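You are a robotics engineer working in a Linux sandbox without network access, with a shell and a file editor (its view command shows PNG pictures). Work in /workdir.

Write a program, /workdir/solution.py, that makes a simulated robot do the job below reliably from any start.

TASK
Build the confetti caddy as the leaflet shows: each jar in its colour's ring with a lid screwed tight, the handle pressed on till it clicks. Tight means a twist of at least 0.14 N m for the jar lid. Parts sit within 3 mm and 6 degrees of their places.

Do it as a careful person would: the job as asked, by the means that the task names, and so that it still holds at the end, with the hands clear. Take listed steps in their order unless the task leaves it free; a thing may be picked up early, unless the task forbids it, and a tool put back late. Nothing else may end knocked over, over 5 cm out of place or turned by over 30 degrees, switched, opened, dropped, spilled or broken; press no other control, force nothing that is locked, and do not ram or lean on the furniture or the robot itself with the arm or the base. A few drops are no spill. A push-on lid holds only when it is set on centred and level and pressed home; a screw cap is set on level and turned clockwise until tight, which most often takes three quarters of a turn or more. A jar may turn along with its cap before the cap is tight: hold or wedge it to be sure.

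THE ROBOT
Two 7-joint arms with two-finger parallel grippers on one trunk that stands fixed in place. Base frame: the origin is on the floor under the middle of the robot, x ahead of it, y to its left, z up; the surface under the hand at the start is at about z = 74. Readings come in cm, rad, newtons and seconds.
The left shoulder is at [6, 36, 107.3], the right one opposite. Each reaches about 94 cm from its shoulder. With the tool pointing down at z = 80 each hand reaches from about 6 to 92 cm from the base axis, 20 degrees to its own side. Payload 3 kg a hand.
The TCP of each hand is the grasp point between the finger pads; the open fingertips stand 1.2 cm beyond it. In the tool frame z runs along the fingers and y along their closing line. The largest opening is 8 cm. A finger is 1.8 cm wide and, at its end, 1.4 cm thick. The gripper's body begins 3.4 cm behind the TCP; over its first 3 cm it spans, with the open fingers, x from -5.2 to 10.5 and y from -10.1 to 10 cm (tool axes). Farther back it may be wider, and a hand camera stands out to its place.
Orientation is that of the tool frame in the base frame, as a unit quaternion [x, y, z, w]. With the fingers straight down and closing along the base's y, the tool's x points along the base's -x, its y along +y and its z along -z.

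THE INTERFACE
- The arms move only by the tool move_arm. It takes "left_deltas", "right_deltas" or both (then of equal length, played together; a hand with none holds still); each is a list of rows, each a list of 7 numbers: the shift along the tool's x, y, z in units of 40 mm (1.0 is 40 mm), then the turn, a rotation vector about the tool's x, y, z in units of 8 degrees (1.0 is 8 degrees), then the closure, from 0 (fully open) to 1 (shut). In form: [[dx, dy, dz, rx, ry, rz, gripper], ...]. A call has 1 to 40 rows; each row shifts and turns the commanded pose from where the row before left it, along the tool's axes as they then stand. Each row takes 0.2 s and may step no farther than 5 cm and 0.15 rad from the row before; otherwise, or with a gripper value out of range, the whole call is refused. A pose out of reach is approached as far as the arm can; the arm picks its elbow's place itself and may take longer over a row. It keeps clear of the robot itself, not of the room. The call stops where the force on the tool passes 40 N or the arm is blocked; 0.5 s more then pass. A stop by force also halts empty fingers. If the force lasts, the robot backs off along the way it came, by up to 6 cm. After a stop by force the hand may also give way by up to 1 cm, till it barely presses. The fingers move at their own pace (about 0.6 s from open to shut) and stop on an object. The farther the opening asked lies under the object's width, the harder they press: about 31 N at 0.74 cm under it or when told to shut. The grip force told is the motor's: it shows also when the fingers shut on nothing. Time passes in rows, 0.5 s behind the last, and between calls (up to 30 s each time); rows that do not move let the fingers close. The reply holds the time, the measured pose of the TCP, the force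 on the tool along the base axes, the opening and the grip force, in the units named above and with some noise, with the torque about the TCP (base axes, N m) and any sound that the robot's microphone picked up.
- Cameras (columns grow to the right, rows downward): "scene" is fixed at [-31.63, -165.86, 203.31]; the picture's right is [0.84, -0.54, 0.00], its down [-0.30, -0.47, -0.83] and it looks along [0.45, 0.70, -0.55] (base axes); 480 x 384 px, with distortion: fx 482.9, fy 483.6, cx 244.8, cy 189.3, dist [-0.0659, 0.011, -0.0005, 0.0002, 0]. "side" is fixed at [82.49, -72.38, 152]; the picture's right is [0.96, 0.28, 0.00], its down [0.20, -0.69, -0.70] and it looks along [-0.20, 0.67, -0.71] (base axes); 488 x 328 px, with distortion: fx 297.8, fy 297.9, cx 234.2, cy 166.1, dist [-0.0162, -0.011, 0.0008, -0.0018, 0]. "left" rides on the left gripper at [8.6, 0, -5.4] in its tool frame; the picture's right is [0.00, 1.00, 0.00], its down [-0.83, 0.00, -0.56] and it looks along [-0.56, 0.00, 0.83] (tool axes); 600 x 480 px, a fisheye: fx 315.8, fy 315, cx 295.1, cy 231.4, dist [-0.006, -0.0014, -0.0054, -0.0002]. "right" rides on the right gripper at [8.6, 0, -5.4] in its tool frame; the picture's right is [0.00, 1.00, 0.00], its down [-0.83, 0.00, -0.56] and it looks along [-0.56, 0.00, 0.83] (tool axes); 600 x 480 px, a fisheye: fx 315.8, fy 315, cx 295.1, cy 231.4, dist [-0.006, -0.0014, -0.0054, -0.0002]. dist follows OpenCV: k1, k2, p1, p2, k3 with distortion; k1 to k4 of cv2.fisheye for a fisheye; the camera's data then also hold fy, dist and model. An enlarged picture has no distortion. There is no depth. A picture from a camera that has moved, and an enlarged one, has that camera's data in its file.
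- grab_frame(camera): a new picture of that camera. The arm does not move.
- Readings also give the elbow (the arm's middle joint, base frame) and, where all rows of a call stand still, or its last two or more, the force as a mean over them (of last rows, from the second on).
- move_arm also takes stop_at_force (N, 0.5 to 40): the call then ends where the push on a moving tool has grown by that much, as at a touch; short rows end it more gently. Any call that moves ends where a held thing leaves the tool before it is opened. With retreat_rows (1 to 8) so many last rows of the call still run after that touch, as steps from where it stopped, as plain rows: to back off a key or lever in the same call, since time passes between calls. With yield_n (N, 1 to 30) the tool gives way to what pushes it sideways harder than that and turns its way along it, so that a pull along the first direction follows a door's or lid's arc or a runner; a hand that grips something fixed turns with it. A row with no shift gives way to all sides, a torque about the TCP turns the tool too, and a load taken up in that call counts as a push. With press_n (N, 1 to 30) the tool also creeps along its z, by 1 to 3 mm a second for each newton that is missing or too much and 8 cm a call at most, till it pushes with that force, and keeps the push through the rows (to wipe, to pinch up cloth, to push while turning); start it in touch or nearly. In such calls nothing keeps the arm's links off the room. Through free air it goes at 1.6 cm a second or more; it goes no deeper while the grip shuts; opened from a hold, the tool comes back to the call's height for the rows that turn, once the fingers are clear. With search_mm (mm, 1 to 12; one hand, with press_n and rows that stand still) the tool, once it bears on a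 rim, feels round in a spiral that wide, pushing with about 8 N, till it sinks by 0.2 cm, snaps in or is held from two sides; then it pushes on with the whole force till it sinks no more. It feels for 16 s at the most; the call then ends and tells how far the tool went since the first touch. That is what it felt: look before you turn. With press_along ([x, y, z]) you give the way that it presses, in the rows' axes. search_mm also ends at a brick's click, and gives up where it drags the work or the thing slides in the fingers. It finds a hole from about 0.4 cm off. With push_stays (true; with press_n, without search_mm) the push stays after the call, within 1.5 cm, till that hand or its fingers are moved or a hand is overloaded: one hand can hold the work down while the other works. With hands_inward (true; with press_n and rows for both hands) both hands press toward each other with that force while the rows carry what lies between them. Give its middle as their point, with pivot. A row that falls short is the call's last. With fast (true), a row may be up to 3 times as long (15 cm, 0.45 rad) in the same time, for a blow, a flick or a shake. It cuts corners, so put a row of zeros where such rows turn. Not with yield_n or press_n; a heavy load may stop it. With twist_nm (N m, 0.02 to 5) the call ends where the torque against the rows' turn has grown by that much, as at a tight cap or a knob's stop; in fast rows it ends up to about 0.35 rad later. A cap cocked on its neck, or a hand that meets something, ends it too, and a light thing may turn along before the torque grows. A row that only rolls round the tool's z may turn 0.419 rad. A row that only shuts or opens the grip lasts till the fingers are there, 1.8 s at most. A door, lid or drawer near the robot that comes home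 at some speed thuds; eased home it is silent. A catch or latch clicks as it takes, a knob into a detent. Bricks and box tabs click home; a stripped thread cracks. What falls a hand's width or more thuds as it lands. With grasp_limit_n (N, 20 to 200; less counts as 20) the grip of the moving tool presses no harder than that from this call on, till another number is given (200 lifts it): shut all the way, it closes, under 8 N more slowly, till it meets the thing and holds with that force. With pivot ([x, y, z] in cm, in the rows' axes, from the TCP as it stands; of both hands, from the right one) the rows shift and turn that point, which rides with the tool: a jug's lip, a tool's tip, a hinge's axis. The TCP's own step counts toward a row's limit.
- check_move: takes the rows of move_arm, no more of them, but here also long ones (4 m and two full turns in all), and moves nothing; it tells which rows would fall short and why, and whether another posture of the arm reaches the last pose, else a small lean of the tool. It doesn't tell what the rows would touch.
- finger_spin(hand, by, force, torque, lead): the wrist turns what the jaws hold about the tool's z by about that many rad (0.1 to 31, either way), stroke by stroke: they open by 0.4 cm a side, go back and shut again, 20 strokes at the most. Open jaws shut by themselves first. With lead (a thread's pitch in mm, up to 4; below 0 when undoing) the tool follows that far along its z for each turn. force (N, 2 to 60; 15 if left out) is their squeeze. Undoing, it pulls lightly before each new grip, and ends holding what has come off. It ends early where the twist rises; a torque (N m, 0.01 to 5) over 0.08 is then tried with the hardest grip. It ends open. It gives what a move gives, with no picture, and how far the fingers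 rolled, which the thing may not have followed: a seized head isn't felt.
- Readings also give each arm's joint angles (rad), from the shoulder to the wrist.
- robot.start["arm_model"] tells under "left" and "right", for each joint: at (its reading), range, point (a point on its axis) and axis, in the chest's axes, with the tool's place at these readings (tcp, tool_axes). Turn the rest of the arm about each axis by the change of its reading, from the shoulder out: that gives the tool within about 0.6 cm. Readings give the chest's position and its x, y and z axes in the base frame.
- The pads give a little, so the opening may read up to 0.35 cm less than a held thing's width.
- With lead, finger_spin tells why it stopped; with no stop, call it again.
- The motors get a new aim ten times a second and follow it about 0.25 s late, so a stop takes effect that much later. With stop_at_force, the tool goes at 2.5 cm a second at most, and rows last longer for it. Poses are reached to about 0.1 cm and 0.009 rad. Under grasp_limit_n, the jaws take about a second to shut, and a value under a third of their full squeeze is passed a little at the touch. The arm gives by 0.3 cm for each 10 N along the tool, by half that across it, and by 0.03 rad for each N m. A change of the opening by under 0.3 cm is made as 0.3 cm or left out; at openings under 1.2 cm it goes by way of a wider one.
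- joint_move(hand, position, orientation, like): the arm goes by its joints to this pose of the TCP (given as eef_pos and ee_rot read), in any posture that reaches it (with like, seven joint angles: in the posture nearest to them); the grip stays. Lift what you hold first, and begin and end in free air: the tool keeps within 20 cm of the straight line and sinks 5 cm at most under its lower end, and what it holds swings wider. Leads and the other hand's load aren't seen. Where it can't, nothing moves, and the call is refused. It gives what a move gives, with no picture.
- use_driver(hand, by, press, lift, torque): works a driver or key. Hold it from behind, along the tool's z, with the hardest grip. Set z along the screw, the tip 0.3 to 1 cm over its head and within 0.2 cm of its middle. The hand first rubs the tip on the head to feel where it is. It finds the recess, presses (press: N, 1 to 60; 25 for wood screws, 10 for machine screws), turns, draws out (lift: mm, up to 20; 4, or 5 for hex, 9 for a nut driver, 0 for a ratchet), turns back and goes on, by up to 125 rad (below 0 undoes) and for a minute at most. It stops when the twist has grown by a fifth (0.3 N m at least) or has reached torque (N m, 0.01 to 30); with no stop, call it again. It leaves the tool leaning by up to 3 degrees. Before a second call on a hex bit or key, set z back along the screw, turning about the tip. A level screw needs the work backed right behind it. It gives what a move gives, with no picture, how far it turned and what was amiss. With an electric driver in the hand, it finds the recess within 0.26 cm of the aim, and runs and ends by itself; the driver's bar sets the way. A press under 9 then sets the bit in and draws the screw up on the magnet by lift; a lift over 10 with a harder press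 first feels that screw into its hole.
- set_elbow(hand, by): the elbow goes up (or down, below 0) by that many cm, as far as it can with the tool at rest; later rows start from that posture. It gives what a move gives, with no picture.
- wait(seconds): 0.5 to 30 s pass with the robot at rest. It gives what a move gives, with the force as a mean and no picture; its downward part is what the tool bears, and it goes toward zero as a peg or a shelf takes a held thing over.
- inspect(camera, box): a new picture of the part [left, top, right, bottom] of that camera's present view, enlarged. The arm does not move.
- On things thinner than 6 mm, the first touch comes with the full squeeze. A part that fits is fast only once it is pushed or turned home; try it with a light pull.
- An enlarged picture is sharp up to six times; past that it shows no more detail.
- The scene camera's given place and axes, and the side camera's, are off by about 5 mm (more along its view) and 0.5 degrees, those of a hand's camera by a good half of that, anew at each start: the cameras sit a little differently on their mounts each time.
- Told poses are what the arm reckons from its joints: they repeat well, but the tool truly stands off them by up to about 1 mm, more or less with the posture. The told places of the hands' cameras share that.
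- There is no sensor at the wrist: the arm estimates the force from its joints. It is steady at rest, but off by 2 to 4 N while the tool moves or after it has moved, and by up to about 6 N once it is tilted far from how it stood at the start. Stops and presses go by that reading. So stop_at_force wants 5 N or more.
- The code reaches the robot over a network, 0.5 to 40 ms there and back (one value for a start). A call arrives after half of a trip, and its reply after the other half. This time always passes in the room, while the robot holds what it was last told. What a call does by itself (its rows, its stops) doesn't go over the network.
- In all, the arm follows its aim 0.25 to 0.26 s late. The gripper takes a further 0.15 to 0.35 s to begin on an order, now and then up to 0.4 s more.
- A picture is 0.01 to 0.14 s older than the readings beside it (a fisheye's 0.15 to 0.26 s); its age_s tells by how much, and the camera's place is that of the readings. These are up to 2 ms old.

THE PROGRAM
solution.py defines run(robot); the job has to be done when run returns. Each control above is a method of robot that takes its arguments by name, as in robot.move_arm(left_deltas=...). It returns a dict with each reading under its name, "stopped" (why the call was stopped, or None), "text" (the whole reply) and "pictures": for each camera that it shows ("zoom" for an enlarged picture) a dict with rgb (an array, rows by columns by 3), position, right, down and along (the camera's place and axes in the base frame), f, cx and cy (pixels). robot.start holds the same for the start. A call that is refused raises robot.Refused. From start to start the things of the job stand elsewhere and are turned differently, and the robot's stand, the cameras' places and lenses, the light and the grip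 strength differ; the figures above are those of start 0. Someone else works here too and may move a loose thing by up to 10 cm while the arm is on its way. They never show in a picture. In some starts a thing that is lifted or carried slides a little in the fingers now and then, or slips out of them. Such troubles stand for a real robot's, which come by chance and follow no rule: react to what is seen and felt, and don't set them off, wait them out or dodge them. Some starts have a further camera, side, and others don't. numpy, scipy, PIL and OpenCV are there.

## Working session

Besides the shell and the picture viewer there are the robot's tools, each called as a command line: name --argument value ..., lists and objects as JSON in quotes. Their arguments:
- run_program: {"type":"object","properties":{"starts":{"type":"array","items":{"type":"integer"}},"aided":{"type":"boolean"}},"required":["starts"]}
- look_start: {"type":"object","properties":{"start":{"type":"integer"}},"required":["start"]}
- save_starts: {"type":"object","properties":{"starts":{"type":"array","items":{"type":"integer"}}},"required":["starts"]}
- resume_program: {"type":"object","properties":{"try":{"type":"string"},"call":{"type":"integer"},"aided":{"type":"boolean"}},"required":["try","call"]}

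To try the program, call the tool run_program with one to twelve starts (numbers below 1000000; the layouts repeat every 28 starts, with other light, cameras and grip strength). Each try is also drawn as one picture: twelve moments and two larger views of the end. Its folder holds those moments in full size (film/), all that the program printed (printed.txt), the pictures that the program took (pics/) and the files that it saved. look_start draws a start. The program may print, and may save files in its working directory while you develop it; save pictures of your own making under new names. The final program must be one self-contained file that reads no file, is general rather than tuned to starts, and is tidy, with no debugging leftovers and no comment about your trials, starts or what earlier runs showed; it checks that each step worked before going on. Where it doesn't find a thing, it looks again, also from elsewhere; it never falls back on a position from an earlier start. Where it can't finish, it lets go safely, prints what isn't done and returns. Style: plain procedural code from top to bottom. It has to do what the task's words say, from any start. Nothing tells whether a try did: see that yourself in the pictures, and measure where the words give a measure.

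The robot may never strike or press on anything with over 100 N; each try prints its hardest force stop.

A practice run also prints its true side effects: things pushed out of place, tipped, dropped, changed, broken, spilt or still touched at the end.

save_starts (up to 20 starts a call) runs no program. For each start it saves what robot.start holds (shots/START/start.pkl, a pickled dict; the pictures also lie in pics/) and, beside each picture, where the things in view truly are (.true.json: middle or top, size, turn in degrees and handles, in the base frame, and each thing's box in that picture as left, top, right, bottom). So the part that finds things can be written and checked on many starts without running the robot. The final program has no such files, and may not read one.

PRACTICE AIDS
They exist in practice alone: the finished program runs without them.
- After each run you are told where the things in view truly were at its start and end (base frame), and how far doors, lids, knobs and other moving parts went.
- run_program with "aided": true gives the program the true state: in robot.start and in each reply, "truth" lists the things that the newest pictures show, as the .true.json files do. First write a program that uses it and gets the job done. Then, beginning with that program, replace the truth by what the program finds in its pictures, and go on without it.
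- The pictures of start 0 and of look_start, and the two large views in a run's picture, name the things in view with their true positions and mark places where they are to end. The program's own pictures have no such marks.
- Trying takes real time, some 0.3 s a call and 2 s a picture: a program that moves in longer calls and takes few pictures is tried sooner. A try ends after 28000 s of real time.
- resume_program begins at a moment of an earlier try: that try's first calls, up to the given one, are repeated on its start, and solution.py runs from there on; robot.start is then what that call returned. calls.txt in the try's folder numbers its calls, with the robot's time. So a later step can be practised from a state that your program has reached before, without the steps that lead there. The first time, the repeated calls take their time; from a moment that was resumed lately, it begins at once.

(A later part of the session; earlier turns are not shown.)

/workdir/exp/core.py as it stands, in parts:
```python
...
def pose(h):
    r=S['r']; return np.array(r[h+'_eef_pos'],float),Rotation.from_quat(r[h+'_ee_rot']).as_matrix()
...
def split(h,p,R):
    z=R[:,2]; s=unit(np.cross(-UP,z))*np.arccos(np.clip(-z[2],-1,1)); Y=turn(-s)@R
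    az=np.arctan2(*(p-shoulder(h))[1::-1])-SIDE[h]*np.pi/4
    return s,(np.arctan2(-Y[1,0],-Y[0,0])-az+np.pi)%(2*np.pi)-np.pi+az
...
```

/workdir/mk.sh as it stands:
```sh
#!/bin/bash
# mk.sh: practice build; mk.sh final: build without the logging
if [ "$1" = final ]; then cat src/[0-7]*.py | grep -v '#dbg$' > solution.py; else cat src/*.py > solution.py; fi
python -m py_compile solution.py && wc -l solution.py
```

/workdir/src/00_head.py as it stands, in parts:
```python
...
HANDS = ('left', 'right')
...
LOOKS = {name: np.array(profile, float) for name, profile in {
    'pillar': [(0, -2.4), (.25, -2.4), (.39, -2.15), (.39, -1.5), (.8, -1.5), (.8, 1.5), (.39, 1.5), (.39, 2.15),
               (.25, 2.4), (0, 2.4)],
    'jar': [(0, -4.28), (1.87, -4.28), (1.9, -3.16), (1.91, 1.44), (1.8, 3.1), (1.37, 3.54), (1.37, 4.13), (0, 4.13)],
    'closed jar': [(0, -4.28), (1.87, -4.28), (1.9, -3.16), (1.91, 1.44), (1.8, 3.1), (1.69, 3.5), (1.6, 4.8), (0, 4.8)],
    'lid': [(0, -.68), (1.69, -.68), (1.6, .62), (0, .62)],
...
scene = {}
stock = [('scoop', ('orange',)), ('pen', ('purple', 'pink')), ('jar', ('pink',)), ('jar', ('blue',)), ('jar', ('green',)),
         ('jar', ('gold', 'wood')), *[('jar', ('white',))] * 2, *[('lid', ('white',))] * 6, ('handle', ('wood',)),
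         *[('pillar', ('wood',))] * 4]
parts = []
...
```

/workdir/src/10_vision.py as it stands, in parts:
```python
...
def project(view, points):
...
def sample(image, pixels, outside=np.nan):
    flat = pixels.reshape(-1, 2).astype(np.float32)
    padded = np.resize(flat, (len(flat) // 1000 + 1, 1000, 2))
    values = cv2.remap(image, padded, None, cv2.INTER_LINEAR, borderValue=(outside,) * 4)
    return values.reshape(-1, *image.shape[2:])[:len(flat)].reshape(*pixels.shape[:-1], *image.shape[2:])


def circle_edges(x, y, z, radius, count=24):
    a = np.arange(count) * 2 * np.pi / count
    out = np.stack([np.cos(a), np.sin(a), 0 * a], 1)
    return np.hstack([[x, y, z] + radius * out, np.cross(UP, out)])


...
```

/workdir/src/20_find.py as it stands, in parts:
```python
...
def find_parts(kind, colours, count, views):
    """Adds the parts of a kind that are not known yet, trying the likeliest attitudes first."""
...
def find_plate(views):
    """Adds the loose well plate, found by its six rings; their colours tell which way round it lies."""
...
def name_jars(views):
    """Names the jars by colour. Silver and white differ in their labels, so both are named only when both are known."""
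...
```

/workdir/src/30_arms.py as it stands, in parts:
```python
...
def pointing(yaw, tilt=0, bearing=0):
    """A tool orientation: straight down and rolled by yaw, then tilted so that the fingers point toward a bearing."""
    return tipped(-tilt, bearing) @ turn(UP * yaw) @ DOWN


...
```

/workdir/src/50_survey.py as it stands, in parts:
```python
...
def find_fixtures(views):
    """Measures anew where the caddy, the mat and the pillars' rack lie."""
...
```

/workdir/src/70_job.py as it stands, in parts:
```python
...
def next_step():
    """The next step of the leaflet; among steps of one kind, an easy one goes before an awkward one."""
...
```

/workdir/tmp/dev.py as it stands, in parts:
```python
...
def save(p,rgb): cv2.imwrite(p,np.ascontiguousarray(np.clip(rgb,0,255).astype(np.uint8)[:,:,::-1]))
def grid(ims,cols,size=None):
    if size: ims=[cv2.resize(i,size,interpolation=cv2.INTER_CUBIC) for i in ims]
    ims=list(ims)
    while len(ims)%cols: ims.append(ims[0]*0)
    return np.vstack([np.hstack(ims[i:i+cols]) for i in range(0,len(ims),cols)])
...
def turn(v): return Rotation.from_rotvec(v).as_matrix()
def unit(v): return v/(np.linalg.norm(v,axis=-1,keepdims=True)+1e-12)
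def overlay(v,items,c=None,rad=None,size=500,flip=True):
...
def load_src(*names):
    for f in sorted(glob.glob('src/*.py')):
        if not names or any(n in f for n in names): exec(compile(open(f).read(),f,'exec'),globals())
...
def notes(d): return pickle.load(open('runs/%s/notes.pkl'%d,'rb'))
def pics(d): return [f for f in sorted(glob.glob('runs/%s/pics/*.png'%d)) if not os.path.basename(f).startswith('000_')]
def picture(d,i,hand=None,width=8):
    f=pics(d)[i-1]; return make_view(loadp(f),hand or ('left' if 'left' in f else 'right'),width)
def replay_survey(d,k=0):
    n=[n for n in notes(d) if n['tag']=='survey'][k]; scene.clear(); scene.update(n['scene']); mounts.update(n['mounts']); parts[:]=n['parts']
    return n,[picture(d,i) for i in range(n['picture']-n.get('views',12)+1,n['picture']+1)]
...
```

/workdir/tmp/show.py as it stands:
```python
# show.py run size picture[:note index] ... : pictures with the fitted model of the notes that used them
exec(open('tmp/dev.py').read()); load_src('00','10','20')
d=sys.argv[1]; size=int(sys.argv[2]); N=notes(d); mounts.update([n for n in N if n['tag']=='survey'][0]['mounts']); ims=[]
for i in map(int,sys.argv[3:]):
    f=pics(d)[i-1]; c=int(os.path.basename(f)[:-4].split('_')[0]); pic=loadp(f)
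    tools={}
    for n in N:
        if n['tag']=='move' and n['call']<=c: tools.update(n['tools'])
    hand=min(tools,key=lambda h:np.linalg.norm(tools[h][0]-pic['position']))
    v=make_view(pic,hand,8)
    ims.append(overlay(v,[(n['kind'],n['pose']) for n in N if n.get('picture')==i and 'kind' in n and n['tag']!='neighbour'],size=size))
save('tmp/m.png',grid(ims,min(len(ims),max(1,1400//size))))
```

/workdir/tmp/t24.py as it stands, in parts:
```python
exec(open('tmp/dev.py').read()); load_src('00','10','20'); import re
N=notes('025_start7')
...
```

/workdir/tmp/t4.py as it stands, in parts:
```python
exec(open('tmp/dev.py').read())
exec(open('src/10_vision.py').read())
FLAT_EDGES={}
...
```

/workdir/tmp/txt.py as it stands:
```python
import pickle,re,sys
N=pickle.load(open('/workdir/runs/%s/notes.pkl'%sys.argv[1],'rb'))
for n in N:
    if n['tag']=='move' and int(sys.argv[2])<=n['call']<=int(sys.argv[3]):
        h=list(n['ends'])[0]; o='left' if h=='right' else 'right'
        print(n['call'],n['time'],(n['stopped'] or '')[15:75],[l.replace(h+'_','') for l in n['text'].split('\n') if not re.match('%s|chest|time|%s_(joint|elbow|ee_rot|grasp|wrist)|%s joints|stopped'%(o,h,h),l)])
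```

```bash
cd /workdir && python - <<'E'
import re
f='src/10_vision.py'; s=open(f).read()
s=s.replace(".reshape(*pixels.shape[:-1], *image.shape[2:])",".reshape(pixels.shape[:-1] + image.shape[2:])")
open(f,'w').write(s)
E
cat > tmp/t20.py <<'E'
exec(open('tmp/dev.py').read()); load_src('00','10','20','30','40','50','60','70')
n,views=replay_survey(sys.argv[1])
old=list(parts); parts.clear(); t=time.time()
find_fixtures(views); find_plate(views)
for kind, colours in dict.fromkeys(stock):
    find_parts(kind, colours, stock.count((kind, colours)), views)
name_jars(views)
print(time.time()-t,[(p['name'],p['pose'][0].round(1).tolist()) for p in parts])
t=time.time(); r=next_step(); print(r[0],r[2]['cost'],time.time()-t)
E
python tmp/t20.py 025_start7; ./mk.sh
```

```text
15.610995531082153 [('plate', [74.4, 35.1, 76.7]), ('scoop', [53.6, 37.5, 80.0]), ('pen', [53.6, 43.5, 80.5]), ('pink jar', [70.5, -34.8, 79.3]), ('blue jar', [81.3, -10.6, 79.3]), ('green jar', [66.5, -24.9, 79.3]), ('gold jar', [73.5, -13.0, 79.3]), ('white jar', [61.3, -11.8, 79.3]), ('silver jar', [77.2, -32.7, 79.3]), ('lid', [54.6, -26.6, 75.6]), ('lid', [53.7, -31.8, 75.6]), ('lid', [59.6, -20.6, 75.5]), ('lid', [63.8, -31.0, 75.5]), ('lid', [47.0, -19.8, 74.7]), ('lid', [47.2, -13.3, 74.8]), ('handle', [53.5, 31.7, 76.3]), ('pillar', [60.9, 43.8, 77.6]), ('pillar', [60.9, 38.6, 77.5]), ('pillar', [60.9, 33.4, 77.5]), ('pillar', [81.1, 19.1, 77.2])]
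pillar 1 1.6662863363053864 0.5165162086486816
1478 solution.py
```

run_program --starts '[7]' --aided true

```text
start 7: the program ran to its end; ended at 1750 s after 861 calls; force stops 2, the hardest at 44 N; side effects: none; picture: runs/027_start7/film.png
truly, at the start (base frame, cm): wooden pillar middle [60.9, 43.8, 77.5], turned -90.0 degrees; wooden pillar middle [60.9, 38.6, 77.5], turned -90.0 degrees; wooden pillar middle [60.9, 33.4, 77.5], turned -90.0 degrees; wooden pillar middle [81.0, 19.1, 77.2], turned 134.0 degrees; well plate middle [74.4, 35.0, 77.4], turned -90.0 degrees; white confetti jar middle [61.3, -11.9, 79.2], turned 105.0 degrees; gold confetti jar middle [73.5, -13.1, 79.2], turned -119.0 degrees; silver confetti jar middle [77.1, -32.8, 79.2], turned 180.0 degrees; pink confetti jar middle [70.4, -34.9, 79.2], turned 136.0 degrees; blue confetti jar middle [81.3, -10.7, 79.2], turned -39.0 degrees; green confetti jar middle [66.4, -25.0, 79.2], turned 101.0 degrees; confetti scoop middle [53.6, 37.5, 80.0], turned -90.0 degrees; picker pen middle [53.6, 43.5, 80.4], turned -90.0 degrees; jar lid middle [47.2, -13.3, 74.7], turned -87.0 degrees; jar lid middle [54.5, -26.7, 75.5], turned -153.0 degrees; jar lid middle [53.6, -31.9, 75.5], turned 90.0 degrees
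truly, at the end (base frame, cm): wooden pillar middle [64.2, 16.3, 78.1], turned 46.0 degrees; wooden pillar middle [64.2, -5.1, 78.1], turned -12.0 degrees; wooden pillar middle [73.2, 15.4, 78.1], turned 0.0 degrees; wooden pillar middle [73.2, -4.2, 78.1], turned 104.0 degrees; well plate middle [68.7, 5.6, 81.0], turned -90.0 degrees; white confetti jar middle [65.3, 11.8, 81.0], turned -80.0 degrees; gold confetti jar middle [64.9, 5.5, 81.3], turned 146.0 degrees; silver confetti jar middle [65.3, -0.6, 81.0], turned 128.0 degrees; pink confetti jar middle [72.1, 11.8, 81.0], turned 21.0 degrees; blue confetti jar middle [72.0, 5.6, 81.0], turned 55.0 degrees; green confetti jar middle [72.1, -0.6, 81.0], turned -11.0 degrees; confetti scoop middle [68.7, 16.2, 80.8], turned 148.0 degrees; picker pen middle [68.7, -5.0, 81.2], turned -179.0 degrees; jar lid middle [72.0, 5.6, 85.2], turned 38.0 degrees; jar lid middle [72.1, -0.6, 85.2], turned -93.0 degrees; jar lid middle [65.3, -0.6, 85.2], turned -96.0 degrees
the left arm did not get to its aim
the left arm did not get to its aim
the right arm did not get to its aim
left: [] sim 1750 real 2525 calls 861
```

View /workdir/runs/027_start7/film.png

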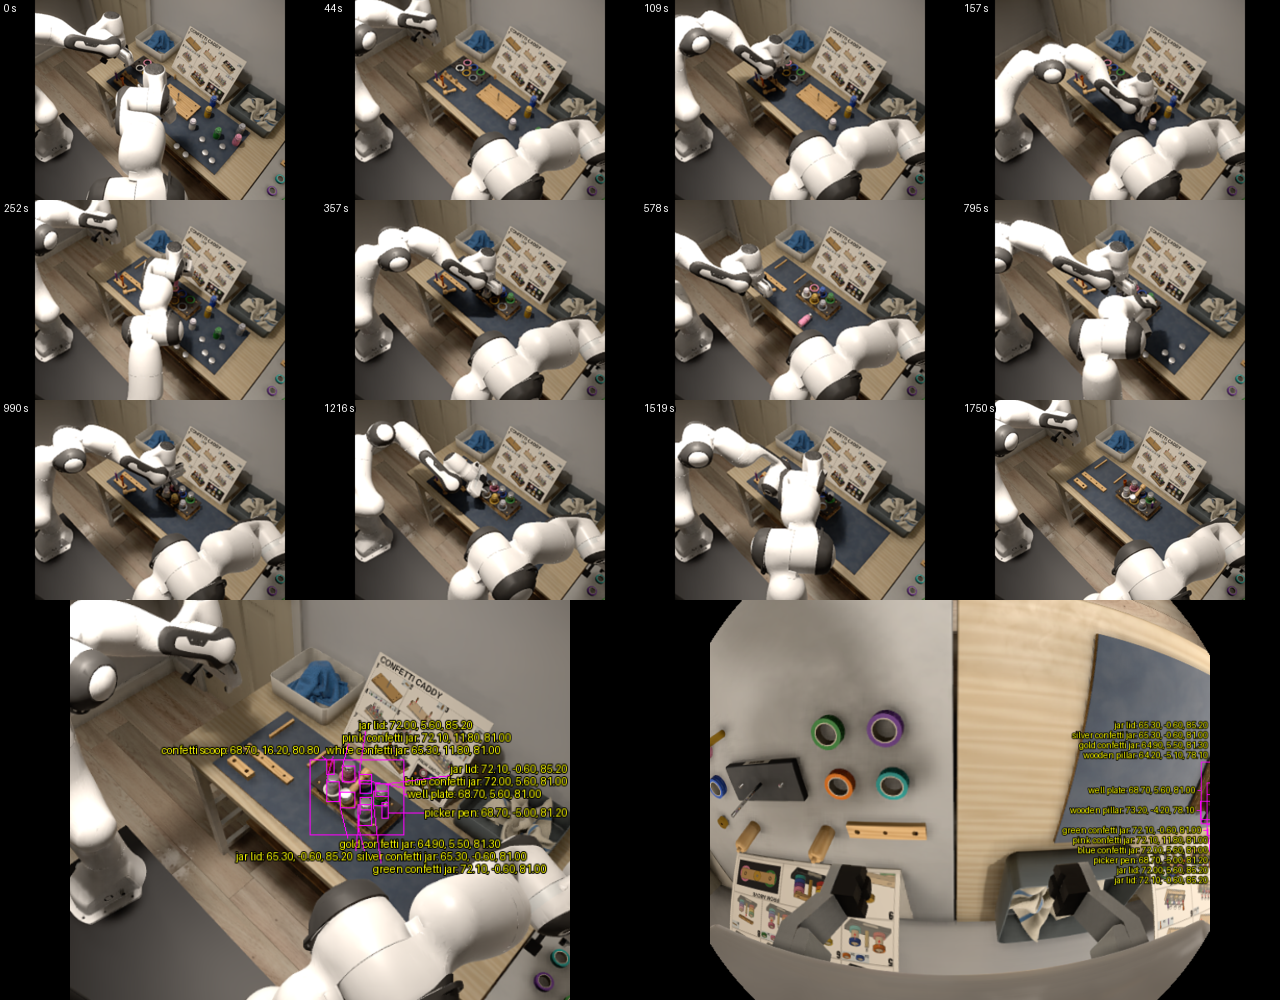

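```bash
cd /workdir && python tmp/notes.py 027_start7 0 2000 trouble,spin,press,done,touch,search,seated,survey | cut -c1-230; ls runs/027_start7
```

```text
48 56s survey [68.93  5.52 76.78] plate scoop pen pink j blue j green  gold j white  silver lid lid lid lid lid lid handle pillar pillar pillar pillar
65 99s touch pillar 1 left 0.03
68 101s seated pillar 1 d[-0.04  0.02  0.04] 0.0° err[ 0.06 -0.01  0.13]
68 101s done name=pillar 1
84 128s touch pillar 2 left -0.00
87 130s seated pillar 2 d[0.12 0.02 0.01] 0.0° err[0.   0.01 0.12]
87 130s done name=pillar 2
103 156s touch pillar 3 left 0.81
106 163s search pillar 3 left -0.11
109 165s seated pillar 3 d[ 0.1  -0.13 -0.1 ] 0.0° err[-0.09  0.01  0.21]
109 165s done name=pillar 3
125 192s touch pillar 4 left -0.01
128 194s seated pillar 4 d[ 0.02  0.08 -0.01] 0.0° err[ 0.1  -0.06  0.13]
128 194s done name=pillar 4
145 223s touch well plate left 0.06
148 225s seated well plate d[ 0.08 -0.04  0.08] 0.1° err[-0.06 -0.01 -0.65]
148 225s done name=well plate
166 260s touch pink jar left 0.02
169 262s seated pink jar d[0.04 0.14 0.02] 0.0° err[-0.08  0.05  0.05]
169 262s done name=pink jar
185 289s touch blue jar left -0.00
188 291s seated blue jar d[0.07 0.04 0.01] 0.0° err[-0.12  0.07  0.07]
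188 291s done name=blue jar
204 318s touch green jar left -0.02
207 320s seated green jar d[-0.02  0.04 -0.  ] 0.0° err[0.04 0.16 0.06]
207 320s done name=green jar
224 356s touch white jar left 0.03
227 359s seated white jar d[-0.1   0.05  0.03] 0.0° err[ 0.1  -0.07  0.15]
227 359s done name=white jar
245 393s touch gold jar left -0.09
248 396s seated gold jar d[ 0.12 -0.07 -0.07] 0.0° err[-0.03  0.18  0.1 ]
248 396s done name=gold jar
264 423s touch silver jar left -0.09
267 426s seated silver jar d[ 0.06  0.06 -0.07] 0.0° err[0.03 0.09 0.08]
267 426s done name=silver jar
284 458s touch pink lid left 0.04
300 511s spin text=], [0.0, 1.0, 0.0], [0.0, 0.0, 1.0]]
fingers rolled: 2.304
strokes: 3
stopped: the twist at the wrist rose to the torque asked for stopped=the twist at the wrist rose to the torque asked for
303 516s trouble text=the left arm did not get to its aim
311 534s touch None left 0.05
338 558s survey [68.8   5.64 76.84] plate* blue j* green * gold j* white * silver* pillar* pillar* pillar* pillar* scoop pen pink j lid lid lid lid lid handle
354 604s touch None left 0.21
373 639s touch pink jar left 0.04
376 641s seated pink jar d[-0.09  0.24  0.04] 0.0° err[ 0.1  -0.1   0.16]
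376 641s done name=pink jar
401 708s spin text=stops so far: 1, the hardest at 44 N
fingers rolled: 0.035
strokes: 2
stopped: the twist at the wrist rose to the torque asked for stopped=the twist at the wrist rose to the torque asked for
413 733s touch pink jar left 0.11
416 735s seated pink jar d[-0.    0.04  0.12] 0.0° err[-0.04  0.01  0.16]
416 735s done name=pink lid
432 759s touch blue lid left -0.10
448 813s spin text=stops so far: 1, the hardest at 44 N
fingers rolled: 3.089
strokes: 3
stopped: the twist at the wrist rose to the torque asked for stopped=the twist at the wrist rose to the torque asked for
460 842s touch blue jar left 0.10
463 844s seated blue jar d[-0.03  0.05  0.12] 0.0° err[0.03 0.02 0.21]
463 844s done name=blue lid
481 876s touch green lid left 0.60
495 936s spin text=stops so far: 1, the hardest at 44 N
fingers rolled: 3.176
strokes: 3
stopped: the twist at the wrist rose to the torque asked for stopped=the twist at the wrist rose to the torque asked for
507 961s touch green jar left 0.07
510 963s seated green jar d[0.13 0.12 0.09] 0.0° err[-0.06  0.1   0.1 ]
510 963s done name=green lid
527 994s touch white lid left 0.02
542 1074s spin text=
stops so far: 1, the hardest at 44 N
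fingers rolled: 4.59
strokes: 6
stopped: the twist at the wrist rose to the torque asked for stopped=the twist at the wrist rose to the torque asked for
545 1079s trouble text=the left arm did not get to its aim
553 1097s touch None left 0.03
580 1120s survey [68.89  5.59 76.81] plate* blue j* green * gold j* silver* pillar* pillar* pillar* pillar* pink j* scoop pen white  lid lid handle
596 1181s touch None left 0.21
615 1216s touch white jar left 0.05
618 1218s seated white jar d[-0.13  0.21  0.05] 0.0° err[ 0.03 -0.05  0.12]
618 1218s done name=white jar
643 1285s spin text=stops so far: 2, the hardest at 44 N
fingers rolled: 0.367
strokes: 2
stopped: the twist at the wrist rose to the torque asked for stopped=the twist at the wrist rose to the torque asked for
655 1310s touch white jar left 0.04
658 1312s seated white jar d[0.06 0.05 0.06] 0.0° err[-0.03 -0.05  0.17]
658 1312s done name=white lid
675 1343s touch gold lid left 0.43
689 1399s spin text=stops so far: 2, the hardest at 44 N
fingers rolled: 2.758
strokes: 3
stopped: the twist at the wrist rose to the torque asked for stopped=the twist at the wrist rose to the torque asked for
701 1421s touch gold jar left 3.64
704 1432s search gold jar left 0.10
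707 1435s seated gold jar d[-0.09  0.16  0.1 ] 0.0° err[-0.    0.06  0.12]
707 1435s done name=gold lid
723 1462s touch silver lid left -0.01
737 1518s spin text=
stops so far: 2, the hardest at 44 N
fingers rolled: 1.92
strokes: 3
stopped: the twist at the wrist rose to the torque asked for stopped=the twist at the wrist rose to the torque asked for
749 1545s touch silver jar left 0.07
752 1547s seated silver jar d[ 0.02 -0.01  0.1 ] 0.0° err[0.13 0.18 0.1 ]
752 1547s done name=silver lid
769 1580s touch scoop left 0.03
772 1582s seated scoop d[ 0.06 -0.07  0.04] 0.0° err[-0.06  0.1   0.14]
772 1582s done name=scoop
788 1615s touch pen left 0.03
791 1617s seated pen d[-0.06 -0.11  0.03] 0.0° err[0.01 0.1  0.17]
791 1617s done name=pen
806 1644s touch None left -0.05
827 1685s touch handle left 2.65
830 1708s search handle left -0.61
831 1713s press text=time: 1713.3
left_eef_pos: [59.81, 54.15, 98.66]
left_ee_rot: [-0.001, 1.0, -0.003, 0.001]
left_ft_force: [0.4, 1.7, 1.1]
left_wrist_torque: [-0.1, 0.14, -0.26]
left_gripper_width: 2.89
left_grasp_force: 0.0
left_joint angles: [-0.105, 0.159, -0.229, 2.1, 0.054, 0.888, -0.363]
left_elbow: [18.71, 39
833 1716s trouble text=the right arm did not get to its aim
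859 1740s survey [68.63  5.61 76.8 ] plate* blue j* green * gold j* silver* pillar* pillar* pillar* pillar* pink j* scoop* pen* white * handle*
calls.txt
film
film.png
notes.pkl
pics
printed.txt
solution.py
state109.pkl
state128.pkl
state148.pkl
state169.pkl
state188.pkl
state207.pkl
state227.pkl
state248.pkl
state267.pkl
state338.pkl
state376.pkl
state416.pkl
state463.pkl
state48.pkl
state510.pkl
state580.pkl
state618.pkl
state658.pkl
state68.pkl
state707.pkl
state752.pkl
state772.pkl
state791.pkl
state859.pkl
state87.pkl
```

```bash
cd /workdir && python tmp/notes.py 027_start7 285 305 way,move,hold,stroke,spin,trouble | cut -c1-250; python tmp/txt.py 027_start7 296 304 | cut -c1-330; echo; python tmp/notes.py 027_start7 536 546 way,move,hold,stroke,trouble | cut -c1-250;  python tmp/txt.py 027_start7 540 546 | cut -c1-330
```

```text
285 465s move {'left': [-0.06, -0.04, -0.21]} {'press_n': 6} 
285 465s stroke stroke=4.4 drop=0.21
286 468s move {'left': [-0.01, -0.01, -0.29]} {'stop_at_force': 20} 
287 468s hold closed jar d[ 0.07 -0.03 -0.04] 0.5° q0.68 seen0.87 pic112 err[0.08 0.08 0.31] [0.61 0.68 0.69 0.62]
289 478s move {'left': [-0.07, 0.1, 0.07]} {} 
290 478s hold closed jar d[0. 0. 0.] 0.0° q0.60 seen0.89 pic113 err[-0.11 -0.03  0.27] [0.6  0.6  0.6  0.61]
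291 479s move {'right': [0.01, -0.01, -0.01]} {} 
293 486s move {'right': [0.01, -0.06, 0.05]} {} 
294 486s hold closed jar d[-0.01  0.   -0.26] 1.5° q0.59 seen1.00 pic114 err[-0.03 -0.01 -0.  ] [0.42 0.42 0.59 0.59]
295 488s move {'right': [-0.01, 0.08, -0.04]} {} 
296 490s move {'right': [0.05, -0.08, 0.03]} {'stop_at_force': 8} 
297 491s move {'right': [-0.02, 0.0, 0.0]} {} 
298 493s move {'left': [0.0, 0.0, 0.01]} {} 
299 493s move {'left': [0.05, 0.01, 0.06]} {} 
300 511s spin text=], [0.0, 1.0, 0.0], [0.0, 0.0, 1.0]]
fingers rolled: 2.304
strokes: 3
stopped: the twist at the wrist rose to the torque asked for stopped=the twist at the wrist rose to the torque asked for
301 512s move {'left': [0.0, 0.0, 0.0]} {} 
302 512s hold closed jar d[-0.07  0.03  0.07] 1.7° q0.84 seen0.46 pic115 err[-0.09 -0.01  0.07] [0.59 0.84 0.83 0.83]
303 516s move {'left': [-1.18, -0.08, -0.19]} {} stopped in row 15 (left hand): the force on the tool passed its limit at 44 N (the reading
303 516s trouble text=the left arm did not get to its aim
304 517s move {'left': [0.03, 0.07, 0.02]} {} 
305 518s move {'left': [-0.0, -0.02, 0.02]} {} 
296 490.7  ['eef_pos: [54.88, 6.59, 92.67]', 'ft_force: [0.7, 0.4, -1.5]', 'gripper_width: 5.98']
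297 491.9  ['eef_pos: [54.86, 6.59, 92.67]', 'ft_force: [0.6, 0.5, -1.5]', 'mean force: [0.61, 0.53, -1.49]', 'gripper_width: 3.62']
298 493.0  ['eef_pos: [54.95, 6.91, 99.97]', 'ft_force: [2.2, 0.9, 1.0]', 'mean force: [2.12, 0.95, 1.08]', 'gripper_width: 5.64']
299 493.9  ['eef_pos: [54.78, 6.89, 99.81]', 'ft_force: [1.6, 0.6, 2.3]', 'gripper_width: 5.64']
301 512.5  ['eef_pos: [54.91, 6.92, 99.67]', 'ft_force: [1.4, 0.7, 0.9]', 'mean force: [1.31, 0.64, 0.93]', 'gripper_width: 5.58']
303 516.1 15 (left hand): the force on the tool passed its limit at 44 ['eef_pos: [53.7, 6.63, 99.58]', 'ft_force: [-1.1, 0.2, -0.4]', 'gripper_width: 5.58', 'stops so far: 1, the hardest at 44 N']
304 517.2  ['eef_pos: [53.73, 6.7, 99.6]', 'ft_force: [-0.3, 1.7, 1.1]', 'mean force: [-0.22, 0.87, 0.85]', 'gripper_width: 6.75', 'stops so far: 1, the hardest at 44 N']

536 1022s hold closed jar d[ 0.  -0.  -0.3] 1.5° q0.49 seen1.00 pic187 err[-0.05  0.03  0.06] [0.33 0.34 0.49 0.49]
537 1023s move {'right': [0.02, -0.01, -0.04]} {} 
538 1026s move {'right': [-0.04, -0.0, 0.03]} {'stop_at_force': 8} 
539 1028s move {'right': [0.01, -0.01, -0.01]} {} 
540 1029s move {'left': [0.0, 0.0, 0.0]} {} 
541 1030s move {'left': [-0.03, 0.02, 0.08]} {} 
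543 1075s move {'left': [0.0, 0.0, -0.01]} {} 
544 1075s hold closed jar d[-0.02  0.01  0.02] 1.1° q0.73 seen0.43 pic188 err[-0.08  0.01  0.08] [0.61 0.73 0.7  0.42]
545 1079s move {'left': [-1.22, -0.07, -0.16]} {} stopped in row 15 (left hand): the force on the tool passed its limit at 42 N (the reading
545 1079s trouble text=the left arm did not get to its aim
546 1080s move {'left': [0.04, 0.1, -0.06]} {} 
540 1029.2  ['eef_pos: [55.11, 6.81, 99.89]', 'ft_force: [2.8, 0.3, 0.7]', 'mean force: [2.93, 0.23, 0.57]', 'gripper_width: 5.58', 'stops so far: 1, the hardest at 44 N']
541 1030.1  ['eef_pos: [54.93, 6.76, 99.69]', 'ft_force: [3.1, 2.0, 3.0]', 'gripper_width: 5.56', 'stops so far: 1, the hardest at 44 N']
543 1075.6  ['eef_pos: [55.07, 6.72, 99.38]', 'ft_force: [0.0, 1.2, 1.0]', 'mean force: [-0.03, 1.18, 0.94]', 'gripper_width: 5.58', 'stops so far: 1, the hardest at 44 N']
545 1079.3 15 (left hand): the force on the tool passed its limit at 42 ['eef_pos: [53.76, 6.53, 99.43]', 'ft_force: [-1.7, 2.2, 1.6]', 'gripper_width: 5.58', 'stops so far: 2, the hardest at 44 N']
546 1080.5  ['eef_pos: [53.8, 6.63, 99.37]', 'ft_force: [-0.4, 4.2, 1.4]', 'mean force: [-0.66, 3.37, 1.11]', 'gripper_width: 6.75', 'stops so far: 2, the hardest at 44 N']
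```

```bash
cd /workdir && python tmp/notes.py 027_start7 792 840 way,move,hold,refit,caddy,touch,search,trouble | cut -c1-220; python tmp/txt.py 027_start7 825 836 | cut -c1-420
```

```text
792 1623s move {'left': [0.0, 0.0, 0.0]} {} 
793 1627s move {'left': [0.04, -0.02, -0.15]} {} 
795 1627s refit handle d[ 0.02 -0.02 -0.02] 0.9° q0.89 seen1.00 pic267
796 1628s move {'left': [-0.04, 0.05, -0.03]} {} 
797 1628s refit handle d[ 0.02 -0.01 -0.03] 0.7° q0.88 seen1.00 pic268
798 1629s move {'left': [0.01, -0.01, 0.01]} {} 
799 1632s move {'left': [-0.0, -0.04, 0.05]} {'stop_at_force': 7} 
800 1633s move {'left': [-0.06, 0.07, 0.0]} {} 
801 1637s move {'left': [0.02, -0.05, -0.09]} {'stop_at_force': 20} 
802 1637s hold handle d[ 0.01 -0.02  0.02] 0.8° q0.83 seen0.49 pic269 [0.84 0.83 0.82 0.65]
803 1640s move {'left': [0.03, -0.02, -0.14]} {} 
804 1640s hold handle d[0. 0. 0.] 0.0° q0.89 seen0.50 pic270 [0.89 0.93 0.87 0.71]
805 1641s move {'left': [-0.03, 0.06, 0.01]} {} 
806 1644s move {'left': [0.08, -0.08, 0.55]} {'stop_at_force': 7} stopped in row 8 (left hand): the force on the tool changed by as much as was asked; the c
806 1644s touch None left -0.05
807 1645s move {'left': [-0.04, 0.03, 0.0]} {} 
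808 1646s move {'left': [0.03, 0.0, 0.08]} {} 
809 1646s refit handle d[ 0.01  0.02 -0.02] 1.5° q0.88 seen1.00 pic271
809 1646s way handle right cost 3.7 47/-179>37/0 to handle arc 3 h3.1
810 1652s move {'left': [-0.18, 0.13, -0.36]} {} 
811 1653s move {'right': [0.0, 0.0, 0.0]} {} 
812 1662s move {'right': [-0.01, 0.03, 6.18]} {} 
813 1663s move {'right': [-0.01, 0.04, 0.06]} {} 
815 1663s refit handle d[-0.12  0.08 -0.06] 3.9° q0.83 seen1.00 pic273
816 1664s move {'right': [-0.0, -0.03, -0.03]} {} 
817 1664s refit handle d[ 0.02 -0.02 -0.05] 1.7° q0.85 seen1.00 pic274
818 1665s move {'right': [0.02, -0.01, -0.02]} {} 
819 1668s move {'right': [0.04, 0.01, 0.07]} {'stop_at_force': 7} 
820 1670s move {'right': [0.02, -0.03, 0.0]} {} 
821 1673s move {'right': [-0.08, 0.01, 0.0]} {'stop_at_force': 20} 
822 1673s hold handle d[ 0.1   0.02 -0.02] 0.6° q1.00 seen0.80 pic275 [0.87 1.   1.   1.  ]
823 1682s move {'right': [0.01, 0.16, 0.02]} {} 
824 1682s hold handle d[-0.02  0.11  0.02] 0.3° q0.84 seen0.79 pic276 [0.64 0.84 0.84 0.83]
825 1682s caddy plate d[ 0.07  0.06 -0.12] 0.0° q0.50 seen0.22 pic277 err[-0.04  0.05 -0.75]
826 1683s move {'right': [0.02, 0.02, 0.48]} {} 
827 1685s move {'right': [0.02, 0.01, 3.25]} {'stop_at_force': 7} stopped in row 6 (right hand): the force on the tool changed by as much as was asked; the 
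827 1685s touch handle left 2.65
828 1687s move {'right': [0.09, -0.05, -0.1]} {'press_n': 10} 
829 1704s move {'right': [0.63, -0.2, -0.37]} {'press_n': 12, 'search_mm': 3} 
830 1708s move {'right': [0.06, -0.13, -0.01]} {'stop_at_force': 7} 
830 1708s search handle left -0.61
831 1713s move {'right': [0.41, -0.04, 0.94]} {'stop_at_force': 30} 
832 1715s move {'right': [0.2, -0.04, 0.01]} {} 
833 1716s move {'right': [-0.75, 0.15, -1.35]} {} 
833 1716s trouble text=the right arm did not get to its aim
834 1717s move {'left': [0.0, 0.0, -0.01]} {} 
835 1718s move {'left': [-0.01, 0.02, 0.01]} {} 
836 1719s move {'right': [0.0, 0.0, 0.01]} {} 
837 1721s move {'right': [0.08, -0.04, -0.01]} {} 
838 1722s move {'left': [-0.01, -0.01, 0.0]} {} 
839 1723s move {'left': [-0.01, -0.01, 0.01]} {} 
840 1728s move {'right': [-0.31, 0.06, 0.11]} {} 
826 1683.7  ['eef_pos: [68.62, 5.68, 92.26]', 'ft_force: [1.9, -0.3, 10.0]', 'gripper_width: 2.82', 'stops so far: 2, the hardest at 44 N']
827 1685.5 6 (right hand): the force on the tool changed by as much as  ['eef_pos: [68.64, 5.69, 92.23]', 'ft_force: [1.7, 0.2, 2.0]', 'gripper_width: 2.82', 'stops so far: 2, the hardest at 44 N']
828 1687.7  ['eef_pos: [68.73, 5.64, 92.13]', 'ft_force: [3.4, 0.1, 10.5]', 'mean force: [3.44, 0.04, 8.59]', 'gripper_width: 2.82', 'stops so far: 2, the hardest at 44 N']
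829 1704.4  ['eef_pos: [69.36, 5.44, 91.76]', 'ft_force: [4.7, 2.6, 5.9]', 'mean force: [4.44, -0.48, 7.53]', 'gripper_width: 2.82', 'the right tool went since the first touch: [0.61, -0.2, -0.37]', 'stops so far: 2, the hardest at 44 N']
830 1708.5  ['eef_pos: [69.42, 5.31, 88.97]', 'ft_force: [7.2, 1.1, 7.1]', 'gripper_width: 2.82', 'stops so far: 2, the hardest at 44 N']
831 1713.3  ['eef_pos: [69.83, 5.27, 87.41]', 'ft_force: [17.0, 0.1, 19.2]', 'gripper_width: 2.87', 'stops so far: 2, the hardest at 44 N']
832 1715.5  ['eef_pos: [70.03, 5.23, 87.42]', 'ft_force: [2.2, 0.1, -0.7]', 'mean force: [2.61, 0.03, -0.5]', 'gripper_width: 4.35', 'stops so far: 2, the hardest at 44 N']
833 1716.7  ['eef_pos: [69.28, 5.37, 92.07]', 'ft_force: [0.6, 0.3, 1.2]', 'gripper_width: 4.35', 'stops so far: 2, the hardest at 44 N']
834 1717.6  ['eef_pos: [59.81, 54.14, 98.65]', 'ft_force: [-0.1, 1.4, 1.1]', 'mean force: [-0.11, 1.34, 1.13]', 'gripper_width: 4.1', 'stops so far: 2, the hardest at 44 N']
835 1718.8  ['eef_pos: [59.8, 54.19, 103.66]', 'ft_force: [1.6, 1.0, 0.0]', 'gripper_width: 4.1', 'stops so far: 2, the hardest at 44 N']
836 1719.9  ['eef_pos: [69.29, 5.38, 92.06]', 'ft_force: [1.0, 0.1, 1.3]', 'mean force: [1.02, 0.1, 1.26]', 'gripper_width: 5.56', 'stops so far: 2, the hardest at 44 N']
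```

```bash
cd /workdir && python tmp/show.py 027_start7 460 275 276 277 && python - <<'E'
exec(open('tmp/dev.py').read()); load_src('00','10','20')
N=notes('027_start7')
for n in N:
    if n['tag']=='move' and n['call'] in (299,301,303,543,545):
        print(n['call'],[l for l in n['text'].split('\n') if 'joint' in l or 'stopped' in l or 'left_ee_rot' in l], Rotation.from_matrix(n['ends']['left'][1]).as_quat())
P=pics('027_start7'); print(P[-13:])
m=cv2.imread('tmp/m.png')
ims=[cv2.imread(P[i])[::-1,::-1] for i in (-6,-5,-4,-3)]
cv2.imwrite('tmp/m2.png',grid(ims,2))
E
```

```text
299 ['left_ee_rot: [-0.002, 1.0, -0.001, 0.013]', 'left_joint angles: [0.326, 0.131, 0.22, 2.11, -0.052, 0.881, 0.581]', 'right_joint angles: [0.881, 0.424, -0.3, 2.206, 2.428, 1.045, -2.698]', "left joints allow a turn about the tool's z of: [4.189, -1.396]"] [0.    1.    0.001 0.013]
301 ['left_ee_rot: [0.709, 0.705, 0.009, 0.007]', 'left_joint angles: [0.227, 0.143, 0.319, 2.101, -0.075, 0.887, -0.988]', 'right_joint angles: [0.881, 0.422, -0.298, 2.208, 2.431, 1.044, -2.702]', "left joints allow a turn about the tool's z of: [2.618, -2.967]"] [0.71  0.704 0.009 0.007]
303 ['left_ee_rot: [0.099, 0.995, 0.015, -0.005]', 'left_joint angles: [0.328, 0.136, 0.234, 2.1, -0.068, 0.934, 0.405]', 'right_joint angles: [0.846, 0.443, -0.305, 2.183, 2.358, 1.066, -2.599]', "left joints allow a turn about the tool's z of: [4.014, -1.571]", 'stopped in row 15 (left hand): the force on the tool passed its limit at 44 N (the readings are from after the stop) (hand on the other arm); the commanded pose is now the measured one'] [0.002 1.    0.015 0.01 ]
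543 ['left_ee_rot: [0.732, 0.681, 0.008, -0.001]', 'left_joint angles: [0.323, 0.159, 0.225, 2.08, -0.066, 0.908, -1.056]', 'right_joint angles: [0.66, 0.415, -0.073, 2.192, 2.4, 0.995, -2.765]', "left joints allow a turn about the tool's z of: [2.618, -3.142]"] [ 0.732  0.681  0.008 -0.001]
545 ['left_ee_rot: [0.08, 0.997, 0.022, 0.002]', 'left_joint angles: [0.429, 0.134, 0.136, 2.105, -0.073, 0.922, 0.449]', 'right_joint angles: [0.627, 0.436, -0.084, 2.166, 2.321, 1.021, -2.66]', "left joints allow a turn about the tool's z of: [4.189, -1.571]", 'stopped in row 15 (left hand): the force on the tool passed its limit at 42 N (the readings are from after the stop) (hand on the other arm); the commanded pose is now the measured one'] [0.    1.    0.02  0.017]
['runs/027_start7/pics/885_right.png', 'runs/027_start7/pics/904_left.png', 'runs/027_start7/pics/905_right.png', 'runs/027_start7/pics/907_left.png', 'runs/027_start7/pics/908_right.png', 'runs/027_start7/pics/910_left.png', 'runs/027_start7/pics/911_right.png', 'runs/027_start7/pics/913_left.png', 'runs/027_start7/pics/914_right.png', 'runs/027_start7/pics/916_left.png', 'runs/027_start7/pics/917_right.png', 'runs/027_start7/pics/919_left.png', 'runs/027_start7/pics/920_right.png']
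```

View /workdir/tmp/m.png

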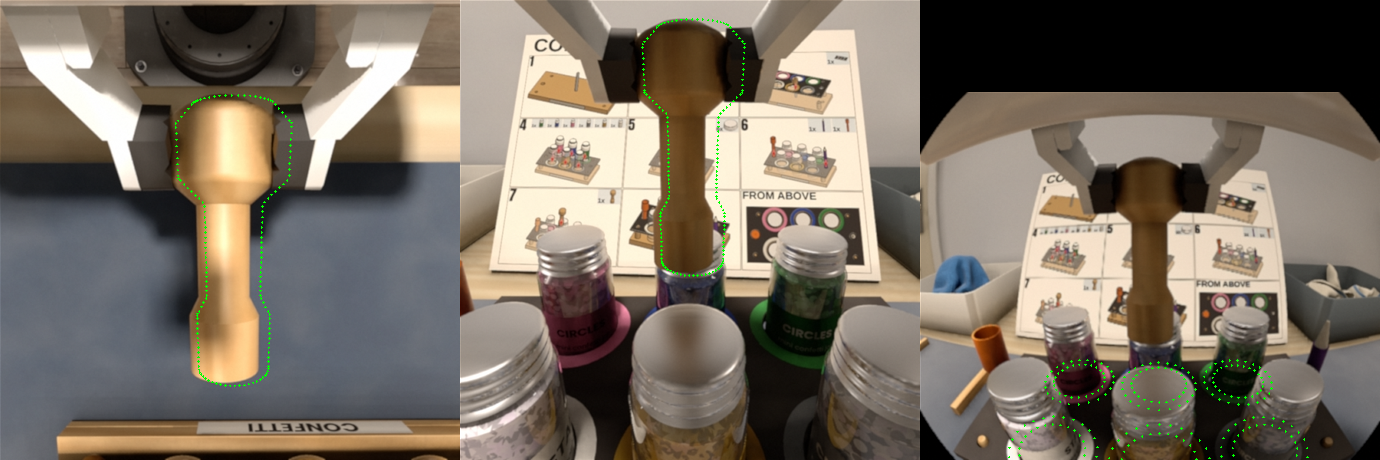

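View /workdir/tmp/m2.png

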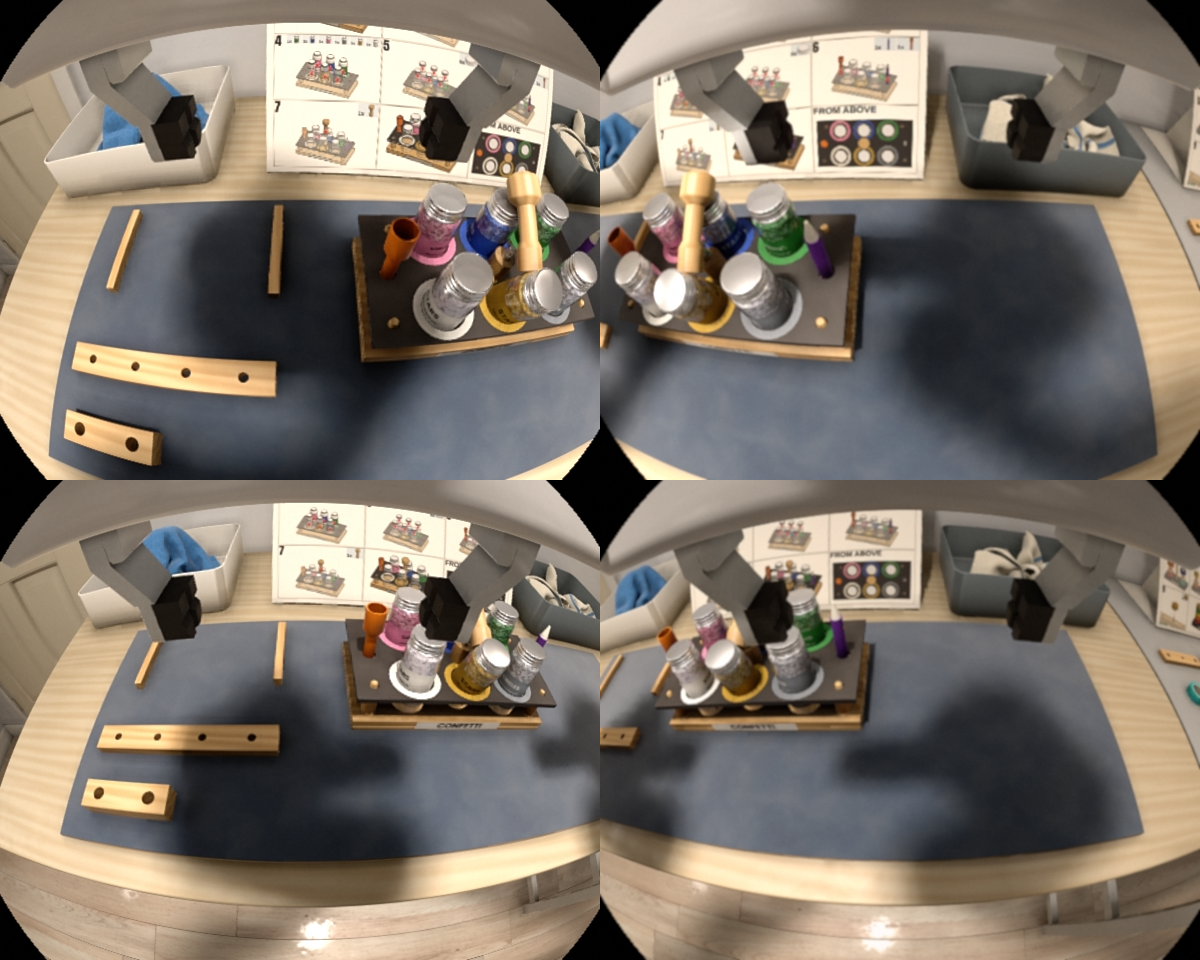

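```bash
cd /workdir && cat > tmp/t21.py <<'E'
exec(open('tmp/dev.py').read()); load_src('00','10','20','30')
d='027_start7'; n,views=replay_survey(d); P=pics(d)
Z=[i+1 for i,f in enumerate(P[:20]) if 'zoom' in f]
V=[picture(d,i,HANDS[k//3]) for k,i in enumerate(Z[:6])]
LOOKS['post']=np.array([(0,-7),(.4,-7),(.4,0),(0,0)],float)
b=scene['base'][0]; ims=[]
for v in V:
    c=np.array([b[0],b[1],83.5]); im=overlay(v,[],c,3,400,False)
    u=project(v,c); r=3/np.linalg.norm(c-v['eye'])*v['f'][0]; k=200/r
    for z in (83,84,85,86):
        for q in (project(v,circle_edges(b[0],b[1],z,.4)[:,:3])-(u-r))*k: cv2.circle(im,tuple(int(x) for x in q),1,(0,255,0) if z==84 else (255,0,0),-1)
    ims.append(im[::-1,::-1])
save('tmp/m.png',grid(ims,3))
E
python tmp/t21.py
```

```text
(no output)
```

View /workdir/tmp/m.png

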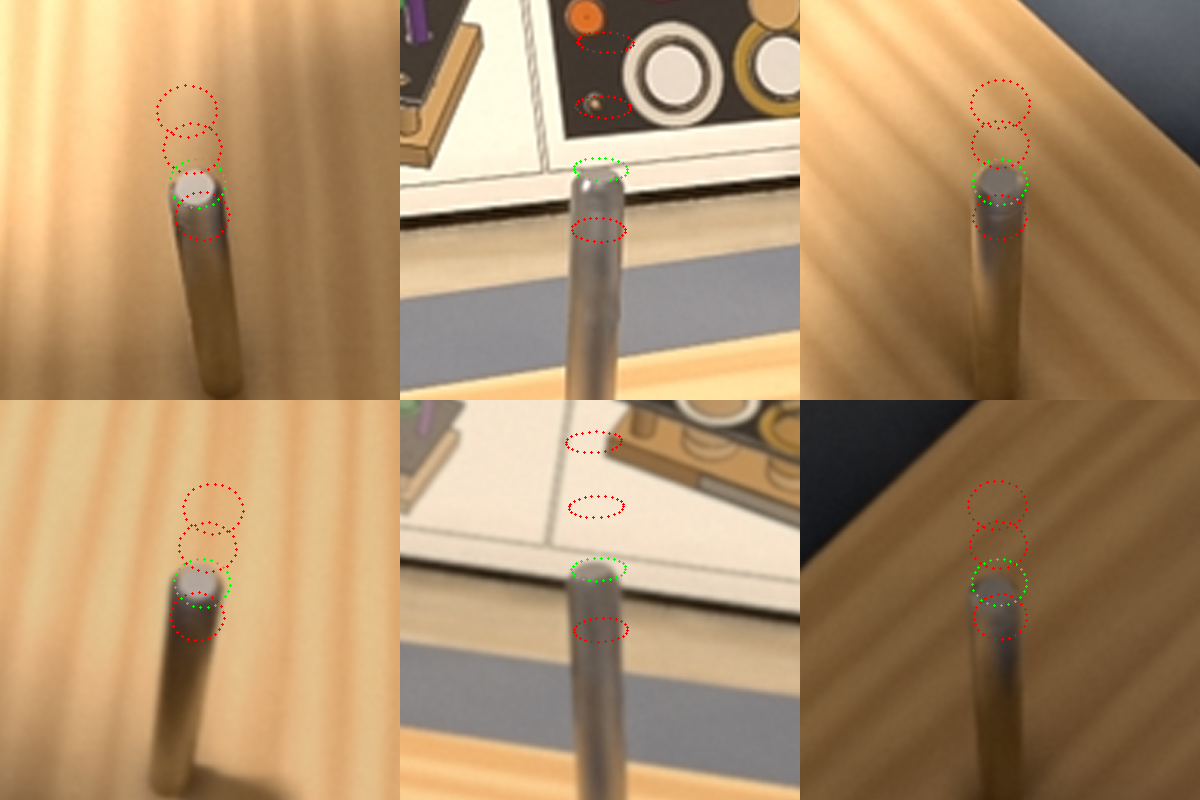

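```bash
cd /workdir && cat > tmp/kin.py <<'E'
import pickle
_st=pickle.load(open('shots/7/start.pkl','rb')); AM=_st['arm_model']
def fk(hand,q):
    m=AM[hand]; J=m['joints'] if 'joints' in m else m
    P=np.array([j['point'] for j in J],float); A=np.array([j['axis'] for j in J],float); at=np.array([j['at'] for j in J])
    p=np.array(m['tcp'],float); R=np.array(m['tool_axes'],float).T
    for i in range(7):
        T=turn(unit(A[i])*(q[i]-at[i])); c=P[i].copy()
        P[i+1:]=(P[i+1:]-c)@T.T+c; A[i+1:]=A[i+1:]@T.T; p=T@(p-c)+c; R=T@R
    return p+[0,0,107.3],R,P+[0,0,107.3],A
def ik(hand,pose,q0,q3=None):
    from scipy.optimize import least_squares
    def f(q):
        p,R,_,_=fk(hand,q); return np.r_[p-pose[0],20*Rotation.from_matrix(R@pose[1].T).as_rotvec(),(q[2]-(q0[2] if q3 is None else q3))*5]
    r=least_squares(f,q0); return r.x,r.cost
E
cat > tmp/t22.py <<'E'
exec(open('tmp/dev.py').read()); load_src('00','10','20','30'); exec(open('tmp/kin.py').read())
m=AM['right']; print(m.keys()); print([ (j['range']) for j in m['joints']])
q=np.array([0.881, 0.424, -0.3, 2.206, 2.428, 1.045, -2.698]); p,R,P,A=fk('right',q); print(p,R,'\n',P)
for x,y in ((55,6.8),(52,8),(52,0),(65,8),(65,0)):
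  for tilt in (1.4,1.57,1.7):
    for b in (1.2,1.5):
        R=pointing(b,tilt,b); s=[]
        for q3 in (-.6,-.3,0):
            r,c=ik('right',(np.array([x,y,95.]),R),q,q3); _,_,P,A=fk('right',r); s.append('%s wr%.1f'%(r.round(2).tolist(),np.hypot(*(P[5]-[x,y,0])[:2])))
        print(x,y,tilt,b,s[1],s[2])
E
python tmp/t22.py
```

```text
dict_keys(['at', 'range', 'point', 'axis', 'slides', 'tcp', 'tool_axes'])Traceback (most recent call last):
  File "/workdir/tmp/t22.py", line 2, in <module>
    m=AM['right']; print(m.keys()); print([ (j['range']) for j in m['joints']])
                                                                  ~^^^^^^^^^^
KeyError: 'joints'
```

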